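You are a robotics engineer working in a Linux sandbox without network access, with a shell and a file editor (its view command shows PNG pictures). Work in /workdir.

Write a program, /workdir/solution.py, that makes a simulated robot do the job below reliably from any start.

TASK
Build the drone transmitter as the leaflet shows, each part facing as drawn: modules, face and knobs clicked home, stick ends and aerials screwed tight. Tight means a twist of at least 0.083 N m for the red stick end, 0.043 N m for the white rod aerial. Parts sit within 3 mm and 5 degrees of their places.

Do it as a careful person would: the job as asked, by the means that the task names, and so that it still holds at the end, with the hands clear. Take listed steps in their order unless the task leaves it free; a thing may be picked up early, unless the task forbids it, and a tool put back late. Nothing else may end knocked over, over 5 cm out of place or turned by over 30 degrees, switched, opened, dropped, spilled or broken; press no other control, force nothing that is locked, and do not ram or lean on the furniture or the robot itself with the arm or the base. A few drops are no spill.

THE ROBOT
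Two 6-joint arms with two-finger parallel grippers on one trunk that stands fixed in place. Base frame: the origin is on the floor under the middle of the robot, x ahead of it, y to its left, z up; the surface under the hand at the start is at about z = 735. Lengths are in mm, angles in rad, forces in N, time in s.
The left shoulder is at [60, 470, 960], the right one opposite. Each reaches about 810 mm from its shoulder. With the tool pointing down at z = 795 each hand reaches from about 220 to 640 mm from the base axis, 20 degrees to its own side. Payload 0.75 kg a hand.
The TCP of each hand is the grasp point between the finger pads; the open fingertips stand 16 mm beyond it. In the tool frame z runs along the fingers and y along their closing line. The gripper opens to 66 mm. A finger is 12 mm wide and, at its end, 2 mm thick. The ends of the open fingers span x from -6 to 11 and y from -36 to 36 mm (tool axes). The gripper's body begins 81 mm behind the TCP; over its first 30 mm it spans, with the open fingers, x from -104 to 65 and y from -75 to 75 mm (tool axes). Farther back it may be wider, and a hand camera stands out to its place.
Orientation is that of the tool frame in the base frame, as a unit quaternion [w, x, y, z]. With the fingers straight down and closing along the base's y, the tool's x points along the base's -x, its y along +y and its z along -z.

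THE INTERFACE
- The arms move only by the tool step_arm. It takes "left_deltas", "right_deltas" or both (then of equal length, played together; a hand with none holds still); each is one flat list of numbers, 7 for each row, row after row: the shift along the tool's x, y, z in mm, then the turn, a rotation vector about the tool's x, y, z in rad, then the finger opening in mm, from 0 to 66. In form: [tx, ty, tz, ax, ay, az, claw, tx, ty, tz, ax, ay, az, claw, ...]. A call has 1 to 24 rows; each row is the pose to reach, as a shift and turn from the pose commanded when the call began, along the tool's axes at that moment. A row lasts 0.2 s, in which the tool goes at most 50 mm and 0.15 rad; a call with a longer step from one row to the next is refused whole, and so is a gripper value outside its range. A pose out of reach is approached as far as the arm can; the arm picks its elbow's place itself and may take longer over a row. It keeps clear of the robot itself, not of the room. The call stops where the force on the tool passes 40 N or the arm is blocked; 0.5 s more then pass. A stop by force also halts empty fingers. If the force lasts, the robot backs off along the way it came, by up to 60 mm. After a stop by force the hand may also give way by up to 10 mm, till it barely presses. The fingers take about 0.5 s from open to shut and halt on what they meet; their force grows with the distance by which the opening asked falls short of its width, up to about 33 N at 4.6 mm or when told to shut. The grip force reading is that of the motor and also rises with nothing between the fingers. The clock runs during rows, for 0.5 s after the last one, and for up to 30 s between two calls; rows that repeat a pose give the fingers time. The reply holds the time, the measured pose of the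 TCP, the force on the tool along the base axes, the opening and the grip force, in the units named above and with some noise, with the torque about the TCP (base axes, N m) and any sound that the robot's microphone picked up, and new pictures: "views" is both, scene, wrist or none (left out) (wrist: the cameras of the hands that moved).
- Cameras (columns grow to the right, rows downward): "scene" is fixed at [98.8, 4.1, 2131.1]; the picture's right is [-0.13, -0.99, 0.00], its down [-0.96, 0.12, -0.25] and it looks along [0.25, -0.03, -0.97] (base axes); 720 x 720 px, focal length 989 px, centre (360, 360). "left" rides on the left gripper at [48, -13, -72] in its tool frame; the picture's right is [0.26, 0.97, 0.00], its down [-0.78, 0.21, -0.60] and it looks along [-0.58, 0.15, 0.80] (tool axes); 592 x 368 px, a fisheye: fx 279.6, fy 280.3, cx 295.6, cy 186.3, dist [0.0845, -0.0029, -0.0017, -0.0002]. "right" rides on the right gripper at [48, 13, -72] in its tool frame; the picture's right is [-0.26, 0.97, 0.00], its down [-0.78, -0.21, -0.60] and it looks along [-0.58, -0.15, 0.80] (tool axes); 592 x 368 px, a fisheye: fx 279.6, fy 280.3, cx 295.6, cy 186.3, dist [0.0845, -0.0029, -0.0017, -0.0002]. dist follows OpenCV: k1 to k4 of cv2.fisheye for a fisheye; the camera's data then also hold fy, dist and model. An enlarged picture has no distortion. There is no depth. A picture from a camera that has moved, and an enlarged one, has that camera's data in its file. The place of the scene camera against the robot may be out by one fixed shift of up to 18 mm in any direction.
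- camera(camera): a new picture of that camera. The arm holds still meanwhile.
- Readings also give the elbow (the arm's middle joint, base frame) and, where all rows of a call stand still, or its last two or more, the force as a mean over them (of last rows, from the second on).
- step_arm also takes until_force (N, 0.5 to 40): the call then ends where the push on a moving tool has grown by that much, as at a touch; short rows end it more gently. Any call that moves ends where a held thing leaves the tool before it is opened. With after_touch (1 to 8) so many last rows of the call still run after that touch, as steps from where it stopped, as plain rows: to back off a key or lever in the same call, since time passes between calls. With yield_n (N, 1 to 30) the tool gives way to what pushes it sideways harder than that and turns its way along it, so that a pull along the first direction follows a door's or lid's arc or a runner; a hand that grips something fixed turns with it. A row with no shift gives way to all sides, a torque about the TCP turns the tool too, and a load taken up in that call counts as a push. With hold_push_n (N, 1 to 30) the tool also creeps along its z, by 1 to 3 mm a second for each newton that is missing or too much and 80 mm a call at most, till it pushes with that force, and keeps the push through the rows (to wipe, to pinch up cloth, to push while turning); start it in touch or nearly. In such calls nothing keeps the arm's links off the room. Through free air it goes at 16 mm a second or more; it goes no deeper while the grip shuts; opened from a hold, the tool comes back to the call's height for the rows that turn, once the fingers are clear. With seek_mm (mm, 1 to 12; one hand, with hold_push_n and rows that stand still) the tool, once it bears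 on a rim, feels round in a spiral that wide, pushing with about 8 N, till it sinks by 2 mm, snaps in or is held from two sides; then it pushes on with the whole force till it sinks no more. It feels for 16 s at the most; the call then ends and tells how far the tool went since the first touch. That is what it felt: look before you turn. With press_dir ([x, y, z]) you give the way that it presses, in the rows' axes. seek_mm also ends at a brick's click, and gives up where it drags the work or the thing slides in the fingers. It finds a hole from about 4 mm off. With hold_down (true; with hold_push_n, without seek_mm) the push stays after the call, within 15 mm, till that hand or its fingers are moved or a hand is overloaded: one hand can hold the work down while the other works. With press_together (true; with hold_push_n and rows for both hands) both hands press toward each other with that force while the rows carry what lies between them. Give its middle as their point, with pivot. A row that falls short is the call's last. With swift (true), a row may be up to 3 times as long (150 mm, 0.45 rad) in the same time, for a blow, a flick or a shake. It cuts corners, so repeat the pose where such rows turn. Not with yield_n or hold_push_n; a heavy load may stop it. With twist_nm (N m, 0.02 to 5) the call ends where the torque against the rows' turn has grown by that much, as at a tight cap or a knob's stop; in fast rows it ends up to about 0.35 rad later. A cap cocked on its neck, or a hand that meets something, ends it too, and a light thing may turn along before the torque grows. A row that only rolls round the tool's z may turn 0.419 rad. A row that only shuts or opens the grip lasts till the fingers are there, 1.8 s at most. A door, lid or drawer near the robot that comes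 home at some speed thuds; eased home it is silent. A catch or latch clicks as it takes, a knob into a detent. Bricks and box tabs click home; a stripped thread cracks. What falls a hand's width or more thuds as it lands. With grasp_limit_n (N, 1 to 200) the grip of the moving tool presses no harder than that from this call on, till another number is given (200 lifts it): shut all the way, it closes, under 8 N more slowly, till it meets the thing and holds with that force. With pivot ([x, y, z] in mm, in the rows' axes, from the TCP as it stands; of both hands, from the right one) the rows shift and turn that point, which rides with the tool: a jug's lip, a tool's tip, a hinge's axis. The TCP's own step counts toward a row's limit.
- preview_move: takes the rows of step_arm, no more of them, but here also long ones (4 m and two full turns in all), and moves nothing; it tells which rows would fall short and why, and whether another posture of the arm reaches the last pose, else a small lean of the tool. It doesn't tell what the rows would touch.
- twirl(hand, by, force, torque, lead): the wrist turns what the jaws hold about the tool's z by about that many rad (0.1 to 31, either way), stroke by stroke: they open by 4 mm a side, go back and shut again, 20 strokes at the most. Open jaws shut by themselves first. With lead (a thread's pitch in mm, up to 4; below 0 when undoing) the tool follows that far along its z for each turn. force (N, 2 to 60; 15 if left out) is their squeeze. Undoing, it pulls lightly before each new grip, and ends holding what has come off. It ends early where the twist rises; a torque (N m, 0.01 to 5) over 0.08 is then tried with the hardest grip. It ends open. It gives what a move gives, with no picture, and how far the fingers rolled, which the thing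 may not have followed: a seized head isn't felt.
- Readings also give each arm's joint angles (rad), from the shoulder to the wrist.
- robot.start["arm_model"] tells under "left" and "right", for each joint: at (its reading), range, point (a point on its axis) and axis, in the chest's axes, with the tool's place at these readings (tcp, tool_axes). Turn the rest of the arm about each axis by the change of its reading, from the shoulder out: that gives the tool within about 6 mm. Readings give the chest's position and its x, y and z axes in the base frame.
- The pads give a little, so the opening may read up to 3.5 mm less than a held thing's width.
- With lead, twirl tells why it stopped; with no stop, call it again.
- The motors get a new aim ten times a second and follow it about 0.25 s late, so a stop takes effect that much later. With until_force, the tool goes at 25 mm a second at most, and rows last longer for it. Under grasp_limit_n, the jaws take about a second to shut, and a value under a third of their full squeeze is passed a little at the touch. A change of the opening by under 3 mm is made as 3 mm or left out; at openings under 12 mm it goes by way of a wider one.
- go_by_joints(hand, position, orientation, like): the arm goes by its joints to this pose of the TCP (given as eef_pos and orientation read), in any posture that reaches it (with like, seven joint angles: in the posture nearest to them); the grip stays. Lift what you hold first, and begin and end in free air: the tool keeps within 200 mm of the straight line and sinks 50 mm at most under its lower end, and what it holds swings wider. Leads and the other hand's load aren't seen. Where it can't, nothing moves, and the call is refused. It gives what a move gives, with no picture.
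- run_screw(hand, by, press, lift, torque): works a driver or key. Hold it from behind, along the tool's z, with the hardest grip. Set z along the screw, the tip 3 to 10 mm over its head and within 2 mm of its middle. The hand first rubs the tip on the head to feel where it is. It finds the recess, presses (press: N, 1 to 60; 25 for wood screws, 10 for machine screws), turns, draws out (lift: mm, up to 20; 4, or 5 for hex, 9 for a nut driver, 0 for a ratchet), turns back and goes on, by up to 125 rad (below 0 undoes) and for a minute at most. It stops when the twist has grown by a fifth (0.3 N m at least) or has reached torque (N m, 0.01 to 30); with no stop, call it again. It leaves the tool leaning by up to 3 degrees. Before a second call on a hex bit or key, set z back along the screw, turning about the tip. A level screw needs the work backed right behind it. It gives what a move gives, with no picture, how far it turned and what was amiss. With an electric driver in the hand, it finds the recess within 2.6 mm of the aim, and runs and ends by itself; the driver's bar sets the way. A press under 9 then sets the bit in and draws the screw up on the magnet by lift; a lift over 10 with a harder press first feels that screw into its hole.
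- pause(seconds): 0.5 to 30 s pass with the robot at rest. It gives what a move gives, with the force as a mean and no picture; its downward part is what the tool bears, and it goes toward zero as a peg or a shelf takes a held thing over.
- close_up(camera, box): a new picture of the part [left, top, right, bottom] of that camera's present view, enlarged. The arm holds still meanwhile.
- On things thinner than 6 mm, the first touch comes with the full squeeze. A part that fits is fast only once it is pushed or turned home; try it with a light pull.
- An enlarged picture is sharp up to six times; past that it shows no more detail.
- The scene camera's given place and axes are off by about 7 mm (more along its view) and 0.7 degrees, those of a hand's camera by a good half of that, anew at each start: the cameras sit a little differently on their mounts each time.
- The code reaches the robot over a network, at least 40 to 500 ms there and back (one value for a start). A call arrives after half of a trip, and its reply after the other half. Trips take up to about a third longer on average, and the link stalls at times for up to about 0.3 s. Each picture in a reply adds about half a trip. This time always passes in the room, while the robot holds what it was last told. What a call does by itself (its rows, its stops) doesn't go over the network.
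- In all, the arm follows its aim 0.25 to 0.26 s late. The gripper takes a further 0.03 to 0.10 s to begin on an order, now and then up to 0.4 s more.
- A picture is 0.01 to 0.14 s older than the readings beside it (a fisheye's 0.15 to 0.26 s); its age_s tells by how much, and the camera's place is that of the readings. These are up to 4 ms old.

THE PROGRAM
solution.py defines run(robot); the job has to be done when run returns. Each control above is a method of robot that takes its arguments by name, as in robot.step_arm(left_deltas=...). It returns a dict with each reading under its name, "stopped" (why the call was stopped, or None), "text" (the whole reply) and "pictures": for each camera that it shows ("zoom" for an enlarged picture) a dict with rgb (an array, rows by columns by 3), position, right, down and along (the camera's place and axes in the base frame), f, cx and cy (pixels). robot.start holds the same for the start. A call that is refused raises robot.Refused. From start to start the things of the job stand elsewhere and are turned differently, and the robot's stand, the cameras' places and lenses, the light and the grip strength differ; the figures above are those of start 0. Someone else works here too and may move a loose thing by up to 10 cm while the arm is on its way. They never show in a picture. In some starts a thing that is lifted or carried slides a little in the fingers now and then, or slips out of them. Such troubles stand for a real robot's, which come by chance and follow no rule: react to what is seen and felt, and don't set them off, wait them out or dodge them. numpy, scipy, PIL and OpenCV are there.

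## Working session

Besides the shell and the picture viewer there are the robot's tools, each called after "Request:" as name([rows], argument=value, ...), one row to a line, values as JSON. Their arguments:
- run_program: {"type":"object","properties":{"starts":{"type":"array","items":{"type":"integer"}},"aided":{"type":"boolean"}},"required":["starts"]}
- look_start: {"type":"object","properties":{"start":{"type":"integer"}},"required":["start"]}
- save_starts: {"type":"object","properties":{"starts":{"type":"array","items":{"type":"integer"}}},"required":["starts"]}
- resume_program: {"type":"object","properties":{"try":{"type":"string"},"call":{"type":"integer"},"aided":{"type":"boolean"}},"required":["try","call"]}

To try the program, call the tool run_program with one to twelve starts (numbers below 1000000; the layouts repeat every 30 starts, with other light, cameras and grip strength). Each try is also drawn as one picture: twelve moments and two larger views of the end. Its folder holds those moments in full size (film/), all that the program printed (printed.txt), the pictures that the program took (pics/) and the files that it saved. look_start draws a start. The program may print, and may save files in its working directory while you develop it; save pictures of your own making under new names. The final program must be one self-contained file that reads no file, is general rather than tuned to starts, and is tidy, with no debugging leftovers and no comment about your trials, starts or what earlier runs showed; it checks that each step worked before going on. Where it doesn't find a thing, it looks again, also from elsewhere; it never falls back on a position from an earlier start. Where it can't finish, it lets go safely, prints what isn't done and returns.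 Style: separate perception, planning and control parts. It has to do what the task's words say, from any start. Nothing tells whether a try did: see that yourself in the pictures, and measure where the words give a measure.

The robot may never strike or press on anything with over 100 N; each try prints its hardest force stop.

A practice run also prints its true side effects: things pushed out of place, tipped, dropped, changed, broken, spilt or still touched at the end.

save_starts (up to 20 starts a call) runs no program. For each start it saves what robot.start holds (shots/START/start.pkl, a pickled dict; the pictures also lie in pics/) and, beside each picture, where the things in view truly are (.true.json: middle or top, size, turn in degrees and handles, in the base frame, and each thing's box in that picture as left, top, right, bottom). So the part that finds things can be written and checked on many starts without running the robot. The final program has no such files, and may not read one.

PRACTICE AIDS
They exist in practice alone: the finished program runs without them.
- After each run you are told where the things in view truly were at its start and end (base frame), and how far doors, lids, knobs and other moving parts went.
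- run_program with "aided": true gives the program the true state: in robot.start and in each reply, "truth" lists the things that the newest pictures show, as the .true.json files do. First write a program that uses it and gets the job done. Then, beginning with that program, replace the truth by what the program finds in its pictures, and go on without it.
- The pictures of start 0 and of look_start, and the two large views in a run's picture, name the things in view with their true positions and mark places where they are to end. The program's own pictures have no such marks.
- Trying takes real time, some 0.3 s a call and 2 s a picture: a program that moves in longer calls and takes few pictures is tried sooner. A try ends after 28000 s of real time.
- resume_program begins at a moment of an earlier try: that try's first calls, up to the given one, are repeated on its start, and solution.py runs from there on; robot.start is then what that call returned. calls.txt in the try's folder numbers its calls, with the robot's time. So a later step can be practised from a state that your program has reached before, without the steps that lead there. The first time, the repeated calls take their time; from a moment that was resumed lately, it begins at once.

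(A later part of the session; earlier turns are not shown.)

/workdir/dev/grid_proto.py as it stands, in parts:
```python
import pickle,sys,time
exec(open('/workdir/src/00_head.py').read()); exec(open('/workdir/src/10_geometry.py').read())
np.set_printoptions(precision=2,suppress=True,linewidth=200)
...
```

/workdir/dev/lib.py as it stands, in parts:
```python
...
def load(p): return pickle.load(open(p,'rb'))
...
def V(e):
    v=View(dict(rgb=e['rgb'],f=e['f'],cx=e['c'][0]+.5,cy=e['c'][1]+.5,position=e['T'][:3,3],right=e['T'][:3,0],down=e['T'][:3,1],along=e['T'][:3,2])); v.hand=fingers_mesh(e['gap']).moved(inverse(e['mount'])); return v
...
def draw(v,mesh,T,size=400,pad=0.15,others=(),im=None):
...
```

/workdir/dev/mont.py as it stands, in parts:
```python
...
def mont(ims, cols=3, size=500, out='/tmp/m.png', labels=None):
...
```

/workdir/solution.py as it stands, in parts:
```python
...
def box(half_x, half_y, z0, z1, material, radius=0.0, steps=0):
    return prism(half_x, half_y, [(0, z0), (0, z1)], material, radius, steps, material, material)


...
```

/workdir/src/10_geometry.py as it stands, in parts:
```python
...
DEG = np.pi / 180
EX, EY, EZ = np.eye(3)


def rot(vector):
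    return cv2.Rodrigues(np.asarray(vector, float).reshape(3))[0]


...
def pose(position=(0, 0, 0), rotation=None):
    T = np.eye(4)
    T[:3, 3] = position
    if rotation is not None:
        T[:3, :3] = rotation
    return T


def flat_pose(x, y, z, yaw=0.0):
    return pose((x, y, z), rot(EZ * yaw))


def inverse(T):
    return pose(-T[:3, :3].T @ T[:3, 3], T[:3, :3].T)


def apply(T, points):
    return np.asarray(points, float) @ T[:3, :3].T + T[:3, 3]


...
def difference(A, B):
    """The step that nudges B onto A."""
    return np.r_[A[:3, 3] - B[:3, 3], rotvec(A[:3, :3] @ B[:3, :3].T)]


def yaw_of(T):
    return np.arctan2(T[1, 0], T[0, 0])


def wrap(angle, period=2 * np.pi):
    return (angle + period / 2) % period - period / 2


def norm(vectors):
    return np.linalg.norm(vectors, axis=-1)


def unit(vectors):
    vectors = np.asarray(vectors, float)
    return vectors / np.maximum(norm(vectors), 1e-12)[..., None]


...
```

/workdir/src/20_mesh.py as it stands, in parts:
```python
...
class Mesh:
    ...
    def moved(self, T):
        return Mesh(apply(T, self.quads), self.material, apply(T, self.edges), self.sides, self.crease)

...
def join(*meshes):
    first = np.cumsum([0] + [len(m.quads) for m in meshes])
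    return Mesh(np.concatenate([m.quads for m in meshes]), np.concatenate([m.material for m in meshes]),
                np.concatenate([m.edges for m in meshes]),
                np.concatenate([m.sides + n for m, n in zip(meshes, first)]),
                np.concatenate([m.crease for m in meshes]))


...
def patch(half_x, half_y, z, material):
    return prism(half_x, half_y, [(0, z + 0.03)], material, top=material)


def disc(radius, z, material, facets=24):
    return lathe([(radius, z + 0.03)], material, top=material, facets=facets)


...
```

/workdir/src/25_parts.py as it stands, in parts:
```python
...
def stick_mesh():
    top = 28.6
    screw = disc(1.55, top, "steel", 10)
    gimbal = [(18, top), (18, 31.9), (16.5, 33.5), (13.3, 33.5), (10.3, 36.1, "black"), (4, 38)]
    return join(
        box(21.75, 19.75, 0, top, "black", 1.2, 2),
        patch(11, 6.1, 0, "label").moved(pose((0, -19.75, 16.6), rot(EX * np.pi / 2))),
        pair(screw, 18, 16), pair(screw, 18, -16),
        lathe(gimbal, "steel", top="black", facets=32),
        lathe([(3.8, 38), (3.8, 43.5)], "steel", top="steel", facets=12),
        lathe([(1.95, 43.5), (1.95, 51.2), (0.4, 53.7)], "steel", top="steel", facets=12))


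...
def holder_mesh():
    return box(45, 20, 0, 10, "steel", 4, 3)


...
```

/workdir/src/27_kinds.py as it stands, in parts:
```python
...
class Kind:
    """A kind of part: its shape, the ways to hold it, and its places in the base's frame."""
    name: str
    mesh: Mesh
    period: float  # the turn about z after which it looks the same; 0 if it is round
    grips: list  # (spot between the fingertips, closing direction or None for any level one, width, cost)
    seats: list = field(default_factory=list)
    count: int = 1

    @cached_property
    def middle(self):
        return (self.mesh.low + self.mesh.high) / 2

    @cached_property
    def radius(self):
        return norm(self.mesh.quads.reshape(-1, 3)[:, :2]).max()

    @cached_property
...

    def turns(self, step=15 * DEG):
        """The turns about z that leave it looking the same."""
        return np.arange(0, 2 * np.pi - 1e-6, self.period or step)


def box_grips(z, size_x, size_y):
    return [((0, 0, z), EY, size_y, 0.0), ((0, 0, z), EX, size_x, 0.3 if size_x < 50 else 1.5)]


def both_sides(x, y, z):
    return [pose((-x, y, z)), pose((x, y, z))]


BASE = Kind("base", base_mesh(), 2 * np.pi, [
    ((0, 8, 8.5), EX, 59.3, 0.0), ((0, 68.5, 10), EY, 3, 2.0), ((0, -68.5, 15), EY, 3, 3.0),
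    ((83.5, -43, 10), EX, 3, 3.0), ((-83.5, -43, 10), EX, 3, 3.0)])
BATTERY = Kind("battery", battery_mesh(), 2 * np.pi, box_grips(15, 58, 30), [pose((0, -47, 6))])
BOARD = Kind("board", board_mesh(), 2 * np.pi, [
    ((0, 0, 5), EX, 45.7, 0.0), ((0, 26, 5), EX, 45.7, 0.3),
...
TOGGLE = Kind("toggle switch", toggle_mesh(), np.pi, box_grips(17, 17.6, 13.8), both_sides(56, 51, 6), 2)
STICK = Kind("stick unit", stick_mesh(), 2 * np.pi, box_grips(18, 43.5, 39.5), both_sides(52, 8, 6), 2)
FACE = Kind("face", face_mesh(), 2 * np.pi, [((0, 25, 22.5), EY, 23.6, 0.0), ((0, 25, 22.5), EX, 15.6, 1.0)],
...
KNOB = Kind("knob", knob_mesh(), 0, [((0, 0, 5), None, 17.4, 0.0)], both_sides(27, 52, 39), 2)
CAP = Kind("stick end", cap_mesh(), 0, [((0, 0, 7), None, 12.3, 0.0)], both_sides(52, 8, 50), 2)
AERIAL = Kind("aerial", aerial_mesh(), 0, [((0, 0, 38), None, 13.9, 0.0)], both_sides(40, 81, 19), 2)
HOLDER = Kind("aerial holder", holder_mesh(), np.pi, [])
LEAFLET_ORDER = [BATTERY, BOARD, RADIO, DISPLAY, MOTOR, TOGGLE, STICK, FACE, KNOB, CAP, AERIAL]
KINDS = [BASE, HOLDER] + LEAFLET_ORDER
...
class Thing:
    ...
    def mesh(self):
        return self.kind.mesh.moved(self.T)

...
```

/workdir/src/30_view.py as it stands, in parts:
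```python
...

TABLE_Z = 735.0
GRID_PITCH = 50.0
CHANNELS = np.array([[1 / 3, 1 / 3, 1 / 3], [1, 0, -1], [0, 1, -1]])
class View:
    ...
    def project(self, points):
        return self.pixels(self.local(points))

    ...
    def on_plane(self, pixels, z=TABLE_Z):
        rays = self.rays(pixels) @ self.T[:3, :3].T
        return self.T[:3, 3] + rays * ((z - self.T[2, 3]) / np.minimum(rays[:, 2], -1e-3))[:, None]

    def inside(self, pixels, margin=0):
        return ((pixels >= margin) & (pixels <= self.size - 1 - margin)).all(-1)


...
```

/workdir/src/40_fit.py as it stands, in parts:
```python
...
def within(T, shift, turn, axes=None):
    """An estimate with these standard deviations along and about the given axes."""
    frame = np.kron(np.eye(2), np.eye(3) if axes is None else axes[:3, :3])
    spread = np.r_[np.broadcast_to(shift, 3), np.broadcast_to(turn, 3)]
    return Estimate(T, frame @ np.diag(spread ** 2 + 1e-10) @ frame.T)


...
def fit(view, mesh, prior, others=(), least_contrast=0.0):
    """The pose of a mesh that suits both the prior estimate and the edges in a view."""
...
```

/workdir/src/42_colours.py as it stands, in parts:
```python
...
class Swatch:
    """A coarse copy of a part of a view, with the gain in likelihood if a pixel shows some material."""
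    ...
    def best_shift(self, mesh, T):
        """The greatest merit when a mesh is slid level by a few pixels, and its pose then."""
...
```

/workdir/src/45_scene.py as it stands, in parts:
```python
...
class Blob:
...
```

View /tmp/m.png

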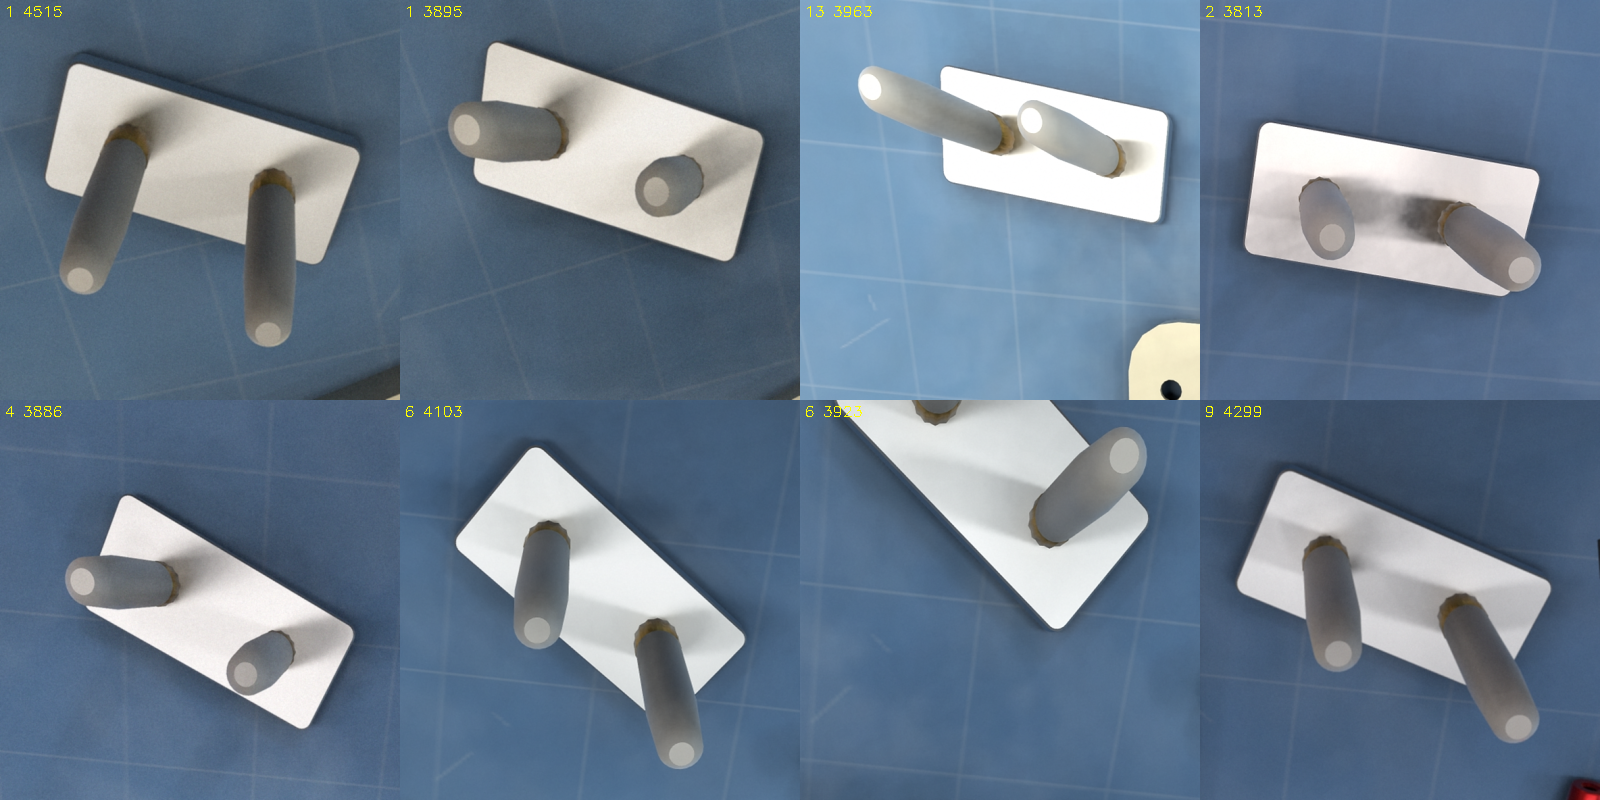

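```bash
cd /workdir && python3 - <<'EOF'
s=open('src/25_parts.py').read()
s=s.replace('return box(45, 20, 0, 10, "steel", 4, 3)','return box(45, 19.8, 0, 10, "white", 4, 3)')
open('src/25_parts.py','w').write(s)
s=open('src/27_kinds.py').read()
s=s.replace('''    def turns(self, step=15 * DEG):
        """The turns about z that leave it looking the same."""
        return np.arange(0, 2 * np.pi - 1e-6, self.period or step)
''','''    def turns(self, step=15 * DEG):
        """The turns about z that leave it looking the same."""
        return np.arange(0, 2 * np.pi - 1e-6, self.period or step)

    @cached_property
    def rests(self):
        """The ways it can lie, as rotations with the yaw after which they repeat; the usual one first."""
        sides = [(rot(EY * np.pi / 2) @ rot(EZ * turn), 2 * np.pi)
                 for turn in np.arange(0, max(self.period, 1) - 0.1, np.pi / 2)]
        upright, over = [(np.eye(3), self.period)], [(rot(EX * np.pi), self.period)]
        if self.radius > 80 or not self.grips:
            return upright
        return sides + upright + over if self.lies else upright + sides + over

    def resting(self, middle, rotation, level=TABLE_Z):
        """Its pose on the table with its middle over a point."""
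        return pose((*(middle - rotation @ self.middle)[:2], level - (self.hull @ rotation[2]).min()), rotation)
''').replace("    count: int = 1\n","    count: int = 1\n    lies: bool = False  # it is found on its side\n").replace("both_sides(52, 8, 50), 2)","both_sides(52, 8, 50), 2, lies=True)")
s=s.replace('LEAFLET_ORDER = [','''HOLDER_SEATS = both_sides(22, 0, 10)
FULL_HOLDER = Kind("holder with aerials", join(HOLDER.mesh, *map(AERIAL.mesh.moved, HOLDER_SEATS)), np.pi, [])
LEAFLET_ORDER = [''')
open('src/27_kinds.py','w').write(s)
s=open('src/30_view.py').read().replace("TABLE_Z = 735.0\n","")
open('src/30_view.py','w').write(s)
s=open('src/10_geometry.py').read().replace("EX, EY, EZ = np.eye(3)\n","EX, EY, EZ = np.eye(3)\nTABLE_Z = 735.0\n")
open('src/10_geometry.py','w').write(s)
EOF
cat > src/47_identify.py <<'EOF'


def footprint(view, kind, T):
    """The area that a thing covers in a view, as measured on the table."""
    return cv2.contourArea(cv2.convexHull(
        view.on_plane(view.project(apply(T, kind.hull)), TABLE_Z + 10)[:, :2].astype(np.float32)))


def on_table(T, shift, yaw, tilt=0.004):
    """The estimate for a thing that rests on something level."""
    return within(T, [shift, shift, 0.8], [tilt, tilt, yaw])


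def identify(view, blob, kinds, others=(), any_rest=False):
    """The thing that best explains a blob in an enlarged view, or None."""
    swatch = Swatch(view, blob.middle + 1.15 * (blob.corners - blob.middle) + 6 * unit(blob.corners - blob.middle), others)
    pixel, guesses = view.project(blob.middle)[None], []
    for kind in kinds:
        for rest, period in kind.rests if any_rest else kind.rests[:1]:
            middle = view.on_plane(pixel, apply(kind.resting(blob.middle, rest), kind.middle)[2])[0]
            if not 0.3 < blob.area / footprint(view, kind, kind.resting(middle, rest)) < 4:
                continue
            found = [swatch.best_shift(kind.mesh, kind.resting(middle, rot(EZ * yaw) @ rest))
                     for yaw in np.arange(0, max(period, 0.1), 20 * DEG)]
            found.sort(key=lambda guess: -guess[0])
            rivals = [guess for guess in found if norm(difference(guess[1], found[0][1])[3:]) > 1]
            guesses += [(merit, kind, T) for merit, T in found[:1] + rivals[:1]]
    guesses.sort(key=lambda guess: -guess[0])
    results = []
    for merit, kind, T in guesses[:4]:
        if merit > 0.6 * guesses[0][0] > 0:
            yaw = 0.12 if kind.period or T[2, 2] < 0.5 else 0.0
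            found = fit(view, kind.mesh, on_table(T, 1 + kind.radius / 25, yaw), others)
            merit, pixels = swatch.merit(kind.mesh, found.T)
            results.append((merit * (0.5 + found.support), merit / max(pixels, 1), found.support, Thing(kind, found.T)))
    return sorted(results, key=lambda result: -result[0])
EOF
cat > dev/t_ident.py <<'EOF'
exec(open('/workdir/dev/lib.py').read())
Z=load('dev/zooms.pkl'); t0=time.time(); bad=[]; res=[]
kinds=[k for k in KINDS if k not in (HOLDER,AERIAL)]+[FULL_HOLDER]
for n,e in enumerate(Z):
    v=V(e); R=identify(v,Blob(**e['blob']),kinds); e['R']=[(a,b,c,t.kind.name,t.T) for a,b,c,t in R]
    name={'aerial':'holder with aerials'}.get(e['name'],e['name'])
    if not R: print(n,name,'none'); bad.append((n,None)); continue
    t=R[0][3]; ok=t.kind.name==name
    if ok and t.kind is not FULL_HOLDER:
        d=difference(t.T,e['truth']); yaw=wrap(d[5],t.kind.period) if t.kind.period else 0
        if t.kind is CAP: yaw=np.arccos(t.T[:3,2]@e['truth'][:3,2])
        dm=t.middle-apply(e['truth'],t.kind.middle)
        res.append((name,e['side'],e['start'],*dm,yaw/DEG,R[0][1],R[0][2],R[1][0]/R[0][0] if len(R)>1 else 0))
        ok=abs(yaw)<0.1
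    if not ok: bad.append((n,t)); print(n,e['start'],name,[(t.kind.name,round(a),round(b,2),round(c,2),round(yaw_of(t.T)/DEG)) for a,b,c,t in R])
print((time.time()-t0)/len(Z))
for k in kinds:
    r=np.array([x[3:] for x in res if x[0]==k.name])
    if len(r): print('%-14s'%k.name,len(r),'dz',np.percentile(r[:,2],[10,90]),'yaw',np.percentile(abs(r[:,3]),[50,100]),'gain',np.percentile(r[:,4],[0,50]),'sup',np.percentile(r[:,5],[0,50]),'rival',np.percentile(r[:,6],[50,90,100]))
pickle.dump(Z,open('dev/zooms.pkl','wb'))
mont([draw(V(Z[n]),t.kind.mesh,t.T,200) if t else Z[n]['rgb'] for n,t in bad][:50],10,190,labels=['%d %s'%(n,t.kind.name if t else '') for n,t in bad][:50])
EOF
python3 dev/t_ident.py
```

```text
0 stick end none
1 toggle switch none
2 1 stick end [('radio', -3, np.float64(-0.41), 0.0, 100)]
3 1 None [('knob', 1694, np.float64(1.8), np.float64(0.65), 0), ('motor', 769, np.float64(1.5), np.float64(0.2), 0)]
5 1 stick unit [('stick unit', 2914, np.float64(1.94), np.float64(0.63), 19), ('stick unit', 2865, np.float64(1.9), np.float64(0.63), -161)]
12 1 None [('knob', 1756, np.float64(1.68), np.float64(0.73), 0), ('motor', 590, np.float64(0.96), np.float64(0.24), 0)]
14 1 None [('knob', 1356, np.float64(1.47), np.float64(0.73), 0)]
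21 1 stick unit [('stick unit', 2716, np.float64(1.96), np.float64(0.6), 13), ('stick unit', 2654, np.float64(1.93), np.float64(0.6), -167)]
23 1 None [('motor', 139, np.float64(0.91), np.float64(0.32), 0), ('knob', 138, np.float64(0.83), np.float64(0.47), 0)]
24 toggle switch none
25 1 radio [('radio', 67, np.float64(1.15), np.float64(0.74), 96), ('radio', 66, np.float64(1.15), np.float64(0.73), 6)]
29 1 stick unit [('stick unit', 3448, np.float64(1.96), np.float64(0.66), 19), ('stick unit', 3423, np.float64(1.96), np.float64(0.65), -161)]
35 1 None [('knob', 1327, np.float64(1.48), np.float64(0.65), 0)]
49 motor none
54 motor none
55 1 stick unit [('stick unit', 2580, np.float64(1.86), np.float64(0.69), 19), ('stick unit', 2561, np.float64(1.87), np.float64(0.67), -161)]
59 stick end none
70 13 None [('knob', 1537, np.float64(1.49), np.float64(0.7), 0), ('motor', 613, np.float64(1.03), np.float64(0.2), 0)]
80 13 stick unit [('stick unit', 3139, np.float64(1.89), np.float64(0.77), 167), ('stick unit', 3133, np.float64(1.88), np.float64(0.77), -13)]
108 2 None [('face', 2334, np.float64(2.4), np.float64(0.87), 6), ('face', 1273, np.float64(2.09), np.float64(0.36), -174)]
116 2 None [('knob', 835, np.float64(2.18), np.float64(0.71), 0), ('motor', 250, np.float64(1.39), np.float64(0.24), 0)]
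126 2 None [('knob', 1944, np.float64(1.56), np.float64(0.74), 0), ('motor', 626, np.float64(0.87), np.float64(0.23), 0)]
131 2 stick unit [('stick unit', 3578, np.float64(2.05), np.float64(0.63), -110), ('stick unit', 3290, np.float64(1.92), np.float64(0.61), 70)]
132 2 toggle switch [('toggle switch', 704, np.float64(1.06), np.float64(0.22), 57), ('toggle switch', 547, np.float64(0.83), np.float64(0.21), 133)]
133 2 stick unit [('stick unit', 2890, np.float64(2.04), np.float64(0.6), -39), ('stick unit', 2830, np.float64(2.02), np.float64(0.59), 141)]
136 2 None [('knob', 1295, np.float64(1.31), np.float64(0.74), 0), ('motor', 313, np.float64(0.56), np.float64(0.19), 0)]
137 2 stick unit [('stick unit', 3252, np.float64(1.87), np.float64(0.76), -109), ('stick unit', 3219, np.float64(1.84), np.float64(0.77), 71)]
138 2 stick unit [('stick unit', 2999, np.float64(2.19), np.float64(0.55), -39), ('stick unit', 2996, np.float64(2.2), np.float64(0.55), 141)]
142 motor none
144 2 stick unit [('stick unit', 3027, np.float64(2.07), np.float64(0.59), -38), ('stick unit', 2832, np.float64(1.96), np.float64(0.58), 141)]
145 toggle switch none
146 None none
152 4 None [('knob', 2003, np.float64(1.66), np.float64(0.71), 0), ('motor', 762, np.float64(1.04), np.float64(0.24), 0)]
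157 motor none
161 4 None [('knob', 1454, np.float64(1.49), np.float64(0.67), 0), ('motor', 442, np.float64(0.72), np.float64(0.22), 0)]
168 4 stick unit [('stick unit', 3033, np.float64(2.15), np.float64(0.77), -168), ('stick unit', 2840, np.float64(2.04), np.float64(0.75), 12)]
175 4 stick unit [('stick unit', 2810, np.float64(2.04), np.float64(0.78), 152), ('stick unit', 1976, np.float64(1.72), np.float64(0.58), 56)]
191 6 stick unit [('stick unit', 1845, np.float64(1.96), np.float64(0.68), -5), ('stick unit', 1831, np.float64(1.94), np.float64(0.68), 175)]
193 6 None [('knob', 1375, np.float64(1.33), np.float64(0.66), 0), ('motor', 783, np.float64(1.26), np.float64(0.22), 0)]
200 6 toggle switch [('toggle switch', 749, np.float64(1.07), np.float64(0.26), -2), ('toggle switch', 662, np.float64(0.87), np.float64(0.3), 101)]
201 motor none
203 6 None [('knob', 1785, np.float64(1.49), np.float64(0.75), 0), ('motor', 509, np.float64(0.72), np.float64(0.24), 0)]
206 6 None [('knob', 1557, np.float64(1.48), np.float64(0.69), 0), ('motor', 890, np.float64(1.48), np.float64(0.23), 0)]
212 6 stick end [('stick end', 0, np.float64(0.39), 0.0, 120), ('stick end', 0, np.float64(0.39), 0.0, -60)]
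214 6 toggle switch [('toggle switch', 1187, np.float64(1.27), np.float64(0.42), 29), ('toggle switch', 841, np.float64(0.95), np.float64(0.37), 136)]
218 6 toggle switch [('toggle switch', 1167, np.float64(1.35), np.float64(0.27), 78), ('toggle switch', 788, np.float64(0.91), np.float64(0.26), 11)]
230 6 stick unit [('stick unit', 3274, np.float64(2.11), np.float64(0.55), -137), ('stick unit', 3021, np.float64(1.98), np.float64(0.54), 43)]
234 6 stick unit [('stick unit', 2856, np.float64(2.07), np.float64(0.64), -137), ('stick unit', 2622, np.float64(1.94), np.float64(0.61), 43)]
241 None none
246 9 None [('knob', 1582, np.float64(1.47), np.float64(0.67), 0), ('motor', 936, np.float64(1.39), np.float64(0.28), 0)]
252 9 None [('knob', 1497, np.float64(1.62), np.float64(0.72), 0)]
258 knob none
260 9 stick unit [('stick unit', 2498, np.float64(2.05), np.float64(0.75), 142), ('stick unit', 2469, np.float64(2.06), np.float64(0.73), -38)]
266 9 stick unit [('stick unit', 3441, np.float64(1.94), np.float64(0.7), 9), ('stick unit', 2451, np.float64(1.7), np.float64(0.51), 92)]
271 9 radio [('toggle switch', 364, np.float64(1.82), np.float64(0.53), 154), ('toggle switch', 212, np.float64(1.37), np.float64(0.29), 36)]
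273 9 toggle switch [('toggle switch', 1264, np.float64(1.7), np.float64(0.29), 125), ('toggle switch', 843, np.float64(1.16), np.float64(0.28), 22)]
277 9 stick unit [('stick unit', 3034, np.float64(2.11), np.float64(0.7), 142), ('stick unit', 2890, np.float64(2.01), np.float64(0.7), -38)]
0.10106522258785036
base           6 dz [-0.76  0.92] yaw [0.08 0.61] gain [1.75 1.92] sup [0.72 0.76] rival [0.55 0.56 0.56]
battery        17 dz [-1.42  0.98] yaw [0.53 1.26] gain [1.6  1.96] sup [0.51 0.65] rival [0.   0.   0.35]
board          15 dz [-0.95  1.3 ] yaw [0.73 0.95] gain [1.92 2.07] sup [0.51 0.7 ] rival [0.57 0.61 0.63]
radio          20 dz [-0.99  2.43] yaw [ 0.42 89.1 ] gain [1.11 1.61] sup [0.44 0.53] rival [0.44 0.58 1.  ]
display        21 dz [-1.5   0.55] yaw [0.74 1.01] gain [1.96 2.36] sup [0.52 0.6 ] rival [0.63 0.72 0.82]
motor          42 dz [-1.17  1.51] yaw [0. 0.] gain [0.82 1.15] sup [0.51 0.6 ] rival [0.   0.   0.39]
toggle switch  36 dz [-1.26  1.93] yaw [ 0.6  77.83] gain [0.98 1.63] sup [0.22 0.55] rival [0.55 0.75 1.  ]
stick unit     33 dz [0.1  2.26] yaw [179.01 179.98] gain [1.86 2.05] sup [0.53 0.68] rival [0.98 1.   1.  ]
face           7 dz [-0.69  1.28] yaw [0.19 0.96] gain [1.08 2.51] sup [0.71 0.78] rival [0.55 0.57 0.57]
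knob           18 dz [-1.67  0.22] yaw [0. 0.] gain [0.85 1.43] sup [0.61 0.69] rival [0.36 0.53 0.58]
stick end      32 dz [-1.35  0.64] yaw [ 0.42 18.6 ] gain [0.39 1.8 ] sup [0.   0.52] rival [0.87 0.95 1.  ]
```

View /tmp/m.png

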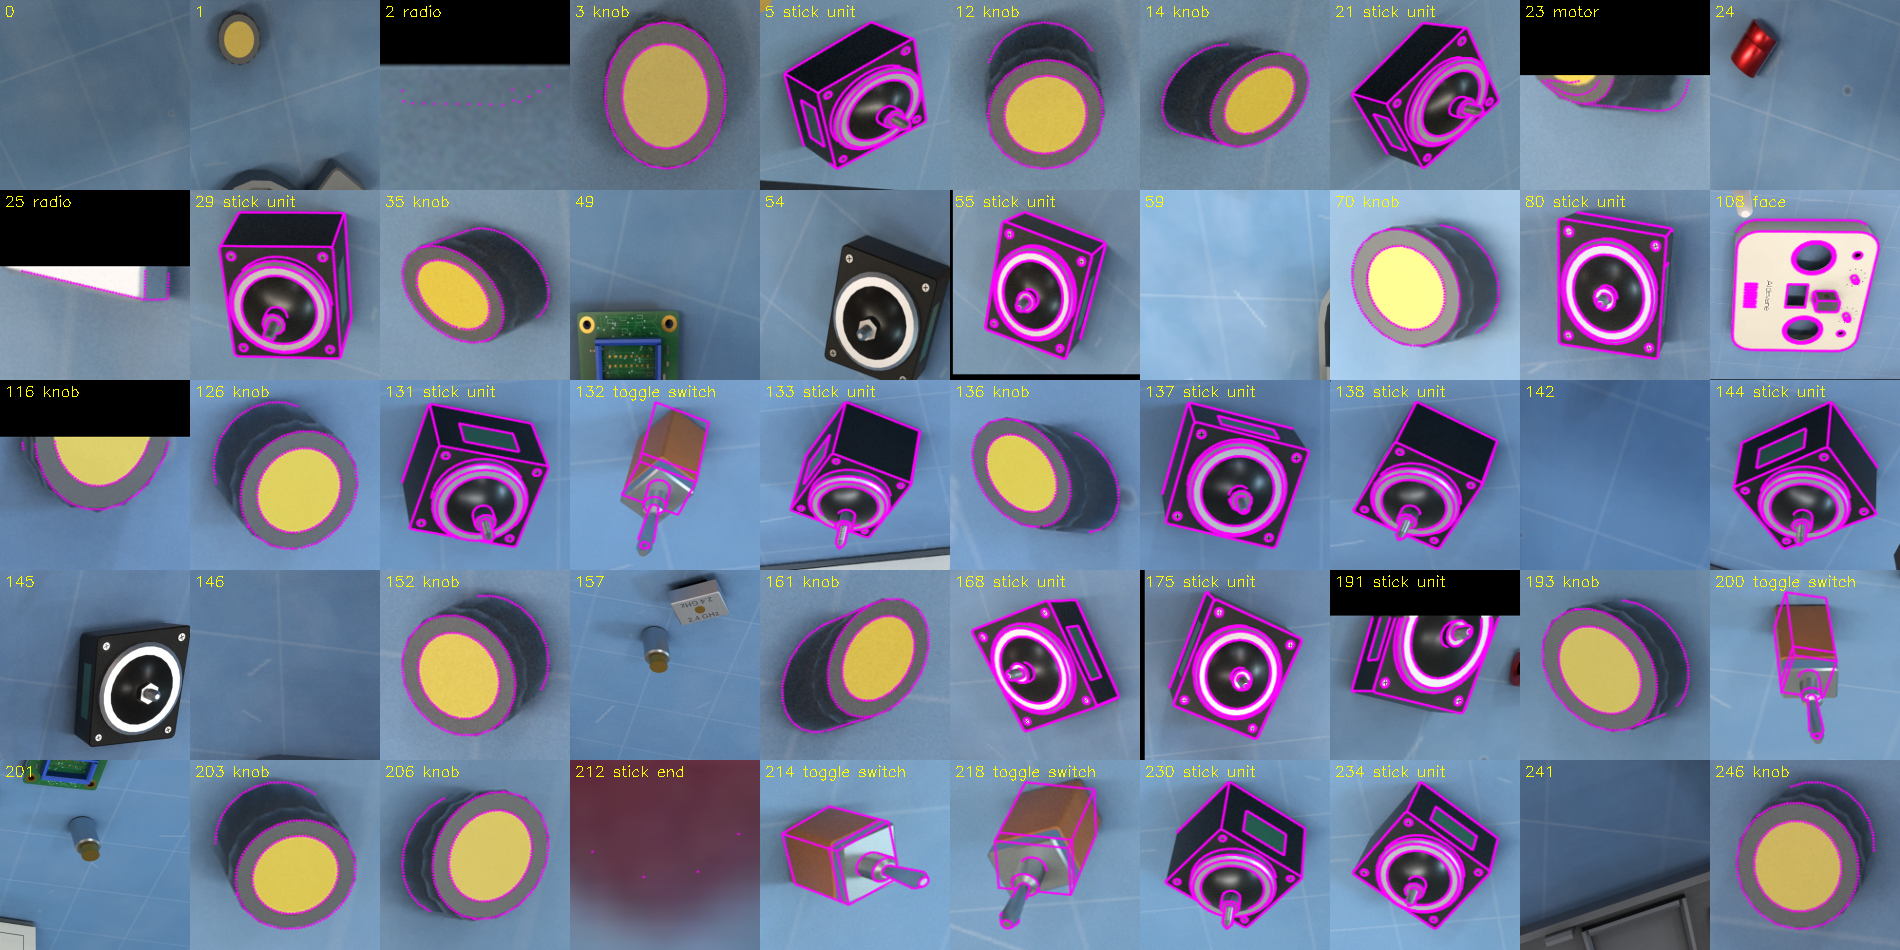

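```bash
cd /workdir && cat > /tmp/h.py <<'EOF'
exec(open('/workdir/dev/lib.py').read())
Z=load('dev/zooms.pkl')
for n,e in enumerate(Z):
    if e['name']=='stick unit' and e['R']:
        R=e['R']; print(n,e['start'],round(yaw_of(e['truth'])/DEG),round(yaw_of(R[0][4])/DEG),round(R[1][0]/R[0][0],3))
d=json.load(open(glob.glob('/workdir/shots/2/pics/*scene.true.json')[0]))
print(d.keys())
for t in d['things']: print({k:v for k,v in t.items() if k!='box'})
EOF
python3 /tmp/h.py; ls pics runs/001_start0/pics runs/003_start0/pics | head -40
```

```text
5 1 -160 19 0.983
21 1 -166 13 0.977
29 1 -160 19 0.993
31 1 -166 -167 0.973
40 1 -160 -161 0.998
41 1 -166 -168 0.975
52 1 -166 -167 0.941
55 1 -160 19 0.992
56 1 -166 -167 0.974
62 13 -13 -13 0.925
80 13 -13 167 0.998
86 13 -172 -172 0.999
88 13 -13 -13 0.998
119 2 72 71 0.997
131 2 72 -110 0.919
133 2 142 -39 0.979
137 2 72 -109 0.99
138 2 142 -39 0.999
139 2 72 71 0.989
144 2 142 -38 0.935
148 4 12 12 0.991
154 4 12 12 0.993
168 4 12 -168 0.936
175 4 -28 152 0.703
191 6 174 -5 0.992
211 6 174 175 0.902
230 6 42 -137 0.923
234 6 42 -137 0.918
244 9 -38 -38 0.92
260 9 -38 142 0.988
266 9 -171 9 0.712
270 9 -38 -38 0.964
277 9 -38 142 0.953
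dict_keys(['time_s', 'things'])
{'name': 'grey transmitter base', 'centre': [568.0, 11.0, 749.0], 'size': [170.0, 161.0, 28.0], 'yaw': -164.0, 'tilt': 0, 'foot_top_z': [735.0, 763.0]}
{'name': 'green transmitter board', 'centre': [373.0, 8.0, 743.0], 'size': [46.0, 76.0, 16.0], 'yaw': 26.0, 'tilt': 0, 'foot_top_z': [735.0, 751.0]}
{'name': 'teal transmitter battery', 'centre': [387.0, 337.0, 747.0], 'size': [58.0, 30.0, 24.0], 'yaw': 101.0, 'tilt': 0, 'foot_top_z': [735.0, 759.0]}
{'name': 'control stick unit', 'centre': [673.0, 218.0, 762.0], 'size': [44.0, 40.0, 54.0], 'yaw': 141.0, 'tilt': 0, 'foot_top_z': [735.0, 789.0]}
{'name': 'orange toggle switch unit', 'centre': [538.0, 261.0, 761.0], 'size': [18.0, 14.0, 52.0], 'yaw': 128.0, 'tilt': 0, 'foot_top_z': [735.0, 787.0]}
{'name': 'silver vibration motor', 'centre': [365.0, -73.0, 748.0], 'size': [16.0, 16.0, 26.0], 'yaw': -4.0, 'tilt': 0, 'foot_top_z': [735.0, 761.0]}
{'name': 'control stick unit', 'centre': [527.0, 412.0, 762.0], 'size': [44.0, 40.0, 54.0], 'yaw': 71.0, 'tilt': 0, 'foot_top_z': [735.0, 789.0]}
{'name': 'orange toggle switch unit', 'centre': [280.0, 146.0, 761.0], 'size': [18.0, 14.0, 52.0], 'yaw': 9.0, 'tilt': 0, 'foot_top_z': [735.0, 787.0]}
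{'name': 'silver vibration motor', 'centre': [477.0, 137.0, 748.0], 'size': [16.0, 16.0, 26.0], 'yaw': 170.0, 'tilt': 0, 'foot_top_z': [735.0, 761.0]}
{'name': 'blue display module', 'centre': [359.0, 257.0, 744.0], 'size': [38.0, 26.0, 19.0], 'yaw': 145.0, 'tilt': 0, 'foot_top_z': [735.0, 754.0]}
{'name': 'silver radio module', 'centre': [304.0, 375.0, 744.0], 'size': [30.0, 20.0, 18.0], 'yaw': -33.0, 'tilt': 0, 'foot_top_z': [735.0, 752.0]}
{'name': 'cream transmitter face', 'centre': [604.0, -230.0, 751.0], 'size': [170.0, 140.0, 33.0], 'yaw': 6.0, 'tilt': 0, 'foot_top_z': [735.0, 768.0]}
{'name': 'red stick end', 'centre': [380.0, -152.0, 741.0], 'size': [13.0, 13.0, 18.0], 'yaw': 170.0, 'tilt': 90, 'foot_top_z': [735.0, 748.0]}
{'name': 'yellow-topped knob', 'centre': [319.0, -78.0, 742.0], 'size': [18.0, 18.0, 15.0], 'yaw': 107.0, 'tilt': 0, 'foot_top_z': [735.0, 750.0]}
{'name': 'white rod aerial', 'centre': [445.0, -321.0, 793.0], 'size': [14.0, 14.0, 96.0], 'yaw': -95.0, 'tilt': 0, 'foot_top_z': [745.0, 841.0]}
{'name': 'red stick end', 'centre': [436.0, -74.0, 741.0], 'size': [13.0, 13.0, 18.0], 'yaw': -106.0, 'tilt': 90, 'foot_top_z': [735.0, 748.0]}
pics:

runs/001_start0/pics:
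000_left.json
000_left.png
000_right.json
000_right.png
000_scene.json
000_scene.png
001_zoom.json
001_zoom.png
002_zoom.json
002_zoom.png
003_zoom.json
003_zoom.png
004_zoom.json
004_zoom.png
005_zoom.json
005_zoom.png
006_zoom.json
006_zoom.png
007_zoom.json
007_zoom.png
008_zoom.json
008_zoom.png
009_zoom.json
009_zoom.png
010_zoom.json
010_zoom.png
011_zoom.json
011_zoom.png

runs/003_start0/pics:
000_left.json
000_left.png
000_right.json
000_right.png
000_scene.json
000_scene.png
004_left.json
```

```bash
cd /workdir && cat > /tmp/h.py <<'EOF'
exec(open('/workdir/dev/lib.py').read())
Z=load('dev/zooms.pkl')
ims=[];lab=[]
for n in (244,270,277,260,62,80,211,191,131,144,230,266):
    e=Z[n]; v=V(e); T=e['truth']; eye=apply(inverse(T),v.T[:3,3])
    px=v.project(apply(e['R'][0][4],STICK.hull)); lo,hi=px.min(0),px.max(0); c=(lo+hi)/2; r=(hi-lo).max()*.55; s=200/r
    im=cv2.warpAffine(v.rgb,np.array([[s,0,200-s*c[0]],[0,s,200-s*c[1]]]),(400,400),flags=cv2.INTER_CUBIC)
    ims.append((255*(im/255.)**0.55).astype(np.uint8)); lab.append('%d s%d eye %d,%d'%(n,e['start'],eye[0],eye[1]))
mont(ims,4,400,labels=lab)
EOF
python3 /tmp/h.py; ls runs/003_start0/pics | tr '\n' ' '
```

```text
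000_left.json 000_left.png 000_right.json 000_right.png 000_scene.json 000_scene.png 004_left.json 004_left.png 005_zoom.json 005_zoom.png 006_zoom.json 006_zoom.png 007_zoom.json 007_zoom.png 008_zoom.json 008_zoom.png 009_zoom.json 009_zoom.png 015_right.json 015_right.png 016_zoom.json 016_zoom.png 073_zoom.json 073_zoom.png 075_zoom.json 075_zoom.png 078_zoom.json 078_zoom.png 080_zoom.json 080_zoom.png 
```

View /tmp/m.png

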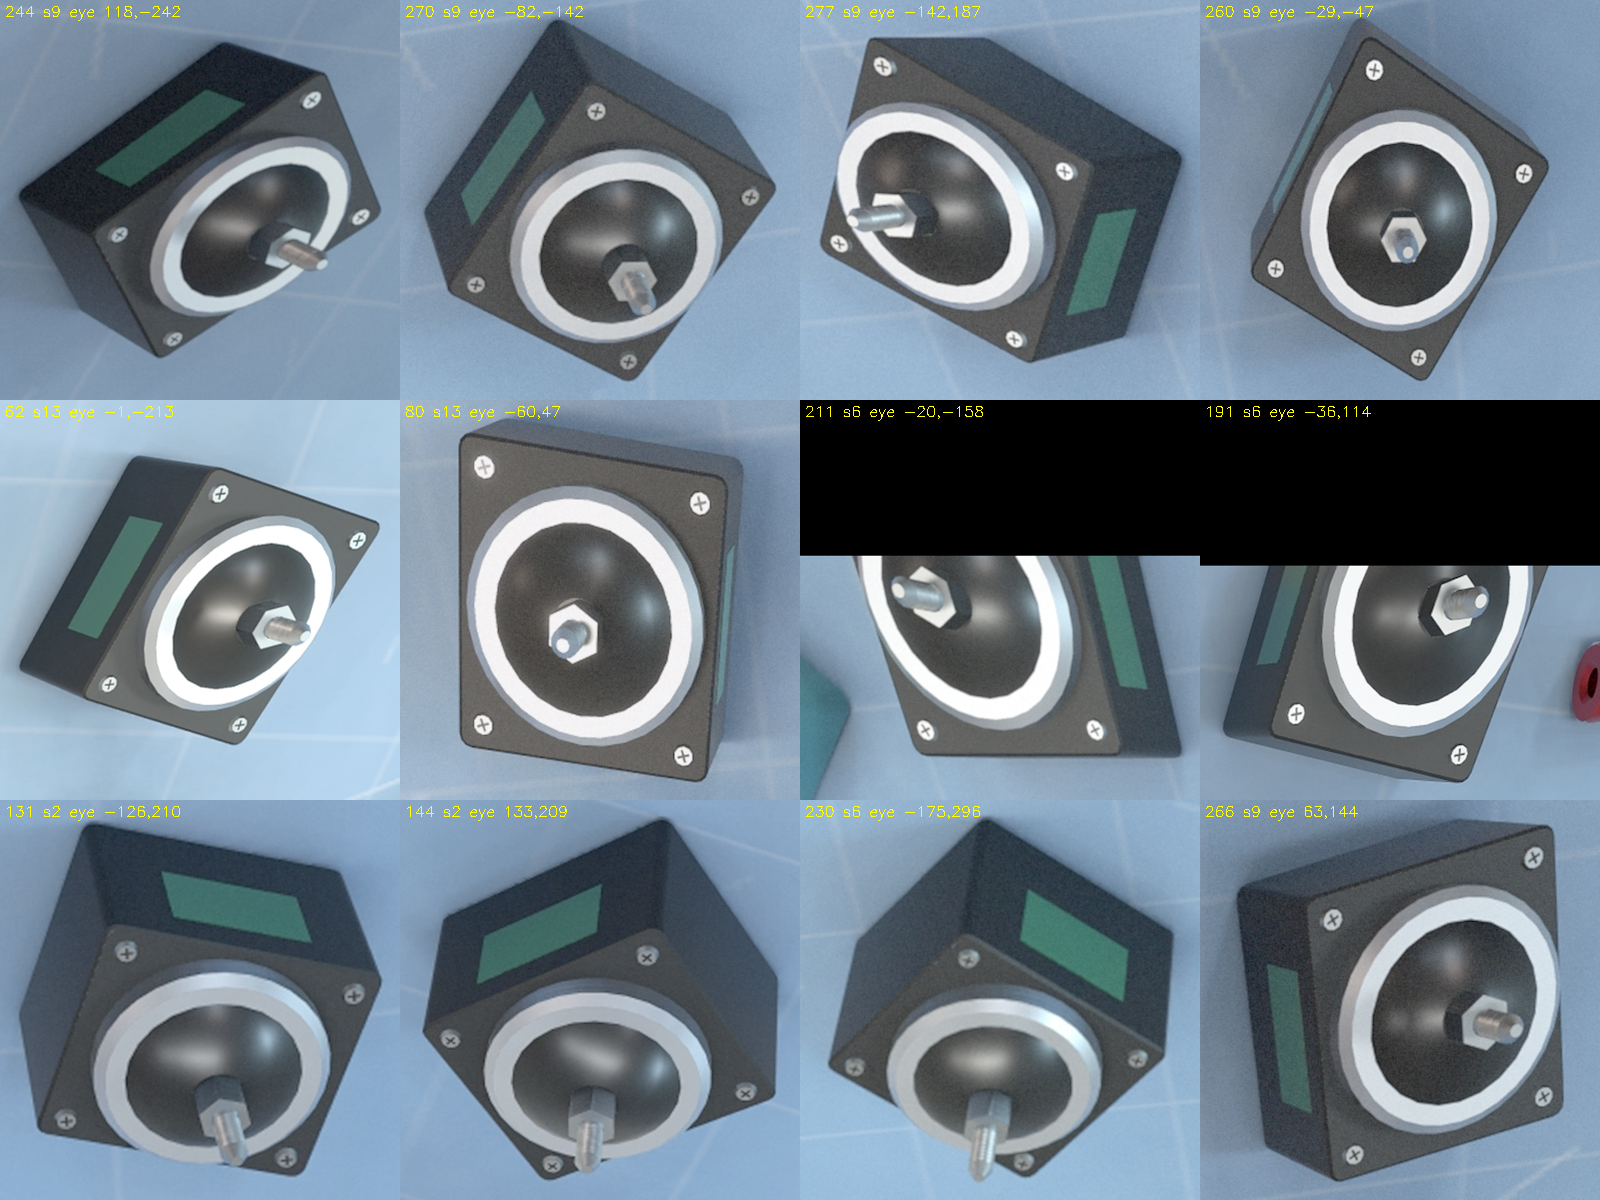

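```bash
cd /workdir && python3 - <<'EOF'
s=open('src/25_parts.py').read()
s=s.replace('''        patch(11, 6.1, 0, "label").moved(pose((0, -19.75, 16.6), rot(EX * np.pi / 2))),
''','''        label, label.moved(flat_pose(0, 0, 0, np.pi)),
''').replace('''    screw = disc(1.55, top, "steel", 10)
''','''    screw = disc(1.55, top, "steel", 10)
    label = patch(11, 6.1, 0, "label").moved(pose((0, -19.75, 16.6), rot(EX * np.pi / 2)))
''')
open('src/25_parts.py','w').write(s)
s=open('src/27_kinds.py').read()
s=s.replace('stick_mesh(), 2 * np.pi,','stick_mesh(), np.pi,')
open('src/27_kinds.py','w').write(s)
EOF
cat > src/47_identify.py <<'EOF'


def footprint(view, kind, T):
    """The area that a thing covers in a view, as measured on the table."""
    return cv2.contourArea(cv2.convexHull(
        view.on_plane(view.project(apply(T, kind.hull)), TABLE_Z + 10)[:, :2].astype(np.float32)))


def on_table(T, shift, yaw, tilt=0.004):
    """The estimate for a thing that rests on something level."""
    return within(T, [shift, shift, 0.8], [tilt, tilt, yaw])


def best_turns(swatch, kind, rest, period, middle):
    """The few yaws of a resting thing that suit the colours best: (merit, kind, pose) each."""
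    yaws = np.arange(0, max(period, 0.1), 15 * DEG)
    found = [swatch.best_shift(kind.mesh, kind.resting(middle, rot(EZ * yaw) @ rest)) for yaw in yaws]
    chosen = []
    for k in np.argsort([-merit for merit, _ in found]):
        if len(chosen) < 4 and all(abs(wrap(yaws[k] - yaws[other], period)) > 0.4 for other in chosen):
            chosen.append(k)
    return [(found[k][0], kind, found[k][1]) for k in chosen]


def identify(view, blob, kinds, others=(), any_rest=False):
    """The thing that best explains a blob in an enlarged view, or None."""
    outward = blob.corners - blob.middle
    swatch = Swatch(view, blob.middle + unit(outward) * np.maximum(1.15 * norm(outward) + 6, 40)[:, None], others)
    pixel, guesses = view.project(blob.middle)[None], []
    for kind in kinds:
        for rest, period in kind.rests if any_rest else kind.rests[:1]:
            middle = view.on_plane(pixel, apply(kind.resting(blob.middle, rest), kind.middle)[2])[0]
            if 0.12 < blob.area / footprint(view, kind, kind.resting(middle, rest)) < 4:
                guesses += best_turns(swatch, kind, rest, period, middle)
    guesses.sort(key=lambda guess: -guess[0])
    results = []
    for merit, kind, T in guesses[:6]:
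        if merit > 0.7 * guesses[0][0] > 0:
            yaw = 0.12 if kind.period or T[2, 2] < 0.5 else 0.0
            found = fit(view, kind.mesh, on_table(T, 1.5 + kind.radius / 25, yaw), others)
            merit, pixels = swatch.merit(kind.mesh, found.T)
            results.append((merit * (0.2 + found.support), merit / max(pixels, 1), found.support, Thing(kind, found.T)))
    return sorted(results, key=lambda result: -result[0])
EOF
python3 - <<'EOF'
s=open('/workdir/dev/t_ident.py').read()
s=s.replace("    v=V(e); R=","    v=V(e)\n    if not v.inside(v.project(e['blob']['corners']),0).all(): continue\n    R=")
s=s.replace(".get(e['name'],e['name'])",".get(e['name'],e['name'] or 'knob')").replace("if ok and t.kind is not FULL_HOLDER:","if ok and t.kind is not FULL_HOLDER and e['name']:").replace("round(b,2),round(c,2)","round(float(b),2),round(float(c),2)")
open('/workdir/dev/t_ident.py','w').write(s)
EOF
python3 dev/t_ident.py
cat > /tmp/h.py <<'EOF'
exec(open('/workdir/dev/lib.py').read())
Z=load('dev/zooms.pkl'); ims=[]
for e in Z:
    if e['name']=='aerial' and e.get('R'):
        v=V(e); T=e['R'][0][4]; out=[]
        A=[fit(v,AERIAL.mesh,on_table(T@S,2.5,0),[HOLDER.mesh.moved(T)]) for S in HOLDER_SEATS]
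        oth=[AERIAL.mesh.moved(a.T) for a in A]
        best=max(((fit(v,box(hx,hy,0,10,'white',4,3),on_table(T,1.5,.02),oth),hx,hy) for hx in np.arange(43,47.1,.5) for hy in (19.5,20,20.5)),key=lambda r:r[0].support)
        H=best[0].T
        print(e['start'],e['R'][0][:3],best[1:],round(best[0].support,2),H[2,3].round(1),[(apply(inverse(H),a.T[:3,3]).round(1).tolist(),round(float(a.support),2)) for a in A])
        ims.append(draw(v,FULL_HOLDER.mesh,T))
mont(ims[:8],4,400)
EOF
cp /tmp/m.png /tmp/m1.png; python3 /tmp/h.py
```

```text
108 2 knob [('face', 1820, 2.4, 0.87, 6), ('face', 824, 2.09, 0.35, -174)]
271 9 radio [('toggle switch', 257, 1.81, 0.53, 154), ('toggle switch', 245, 1.83, 0.49, -25), ('toggle switch', 150, 1.56, 0.3, 84), ('toggle switch', 137, 1.44, 0.28, 113)]
0.1545630693435669
base           4 dz [-0.16  1.04] yaw [0.07 0.61] gain [1.75 1.88] sup [0.72 0.76] rival [0.45 0.47 0.48]
battery        16 dz [-1.48  1.1 ] yaw [0.42 1.28] gain [1.6  1.96] sup [0.52 0.65] rival [0. 0. 0.]
board          14 dz [-0.96  1.31] yaw [0.52 0.95] gain [1.92 2.07] sup [0.51 0.7 ] rival [0.5  0.54 0.56]
radio          18 dz [-1.    2.41] yaw [0.38 1.01] gain [1.05 1.61] sup [0.44 0.53] rival [0.62 0.98 0.99]
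display        17 dz [-1.6  -0.12] yaw [0.73 0.96] gain [2.13 2.38] sup [0.52 0.6 ] rival [0.6  0.81 1.  ]
motor          41 dz [-0.96  1.59] yaw [0. 0.] gain [0.66 0.9 ] sup [0.51 0.59] rival [0.   0.   0.32]
toggle switch  33 dz [-1.35  1.75] yaw [0.58 3.25] gain [1.   1.65] sup [0.47 0.55] rival [0.57 0.99 1.  ]
stick unit     30 dz [0.27 2.29] yaw [0.67 1.42] gain [1.86 2.05] sup [0.53 0.67] rival [0.64 0.66 0.7 ]
face           6 dz [-0.32  1.37] yaw [0.16 0.88] gain [1.08 2.48] sup [0.71 0.79] rival [0.45 0.47 0.48]
knob           17 dz [-1.76  0.28] yaw [0. 0.] gain [0.88 1.44] sup [0.65 0.68] rival [0.26 0.4  0.46]
stick end      29 dz [-1.58  0.57] yaw [0.31 1.02] gain [1.59 1.79] sup [0.41 0.52] rival [0.85 0.95 1.  ]
1 (np.float64(1343.4450744174214), np.float64(1.887568421908351), np.float64(0.5595871712737109)) (np.float64(45.5), 20) 0.68 728.6 [([-23.0, 1.3, 14.5], 0.65), ([22.5, 1.3, 14.5], 0.67)]
1 (np.float64(1118.1485282695028), np.float64(2.046439860755442), np.float64(0.49959947706379876)) (np.float64(44.5), 19.5) 0.96 735.3 [([-22.8, -0.0, 9.8], 0.83), ([22.6, 0.5, 9.0], 0.9)]
13 (np.float64(845.5319977709588), np.float64(1.725743408203125), np.float64(0.6165872108138234)) (np.float64(44.5), 19.5) 0.83 734.9 [([-23.6, 0.2, 8.3], 0.62), ([21.5, 0.2, 7.8], 0.71)]
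2 (np.float64(1559.5982366783958), np.float64(2.2770107232251213), np.float64(0.6312285433455165)) (np.float64(44.5), 19.5) 0.96 734.8 [([-22.5, 0.5, 9.5], 0.9), ([22.8, -0.1, 10.1], 0.76)]
4 (np.float64(1556.2908920602413), np.float64(2.211110271474041), np.float64(0.7310190733663228)) (np.float64(44.5), 19.5) 0.96 735.3 [([-23.1, -0.3, 7.6], 0.83), ([23.1, -0.1, 6.9], 0.93)]
6 (np.float64(1255.589989592603), np.float64(2.1035116725365817), np.float64(0.5433397769027131)) (np.float64(44.5), 19.5) 0.96 734.6 [([-22.3, -0.2, 10.3], 0.86), ([22.7, -0.1, 10.6], 0.81)]
6 (np.float64(1295.2498426179252), np.float64(2.266715126971516), np.float64(0.5761234225291018)) (np.float64(46.0), 19.5) 0.7 734.6 [([-21.2, 0.2, 10.4], 0.75), ([24.0, 0.3, 10.3], 0.85)]
9 (np.float64(1234.2822563259715), np.float64(2.1152528224616294), np.float64(0.488919998865047)) (np.float64(47.0), 19.5) 0.78 735.4 [([-24.8, -0.3, 10.0], 0.84), ([20.2, -0.2, 10.0], 0.78)]
9 (np.float64(1531.8256271054488), np.float64(2.193237476375703), np.float64(0.4823224555947024)) (np.float64(44.5), 19.5) 0.67 735.3 [([-22.4, 0.3, 10.1], 0.73), ([22.6, 0.3, 10.1], 0.79)]
```

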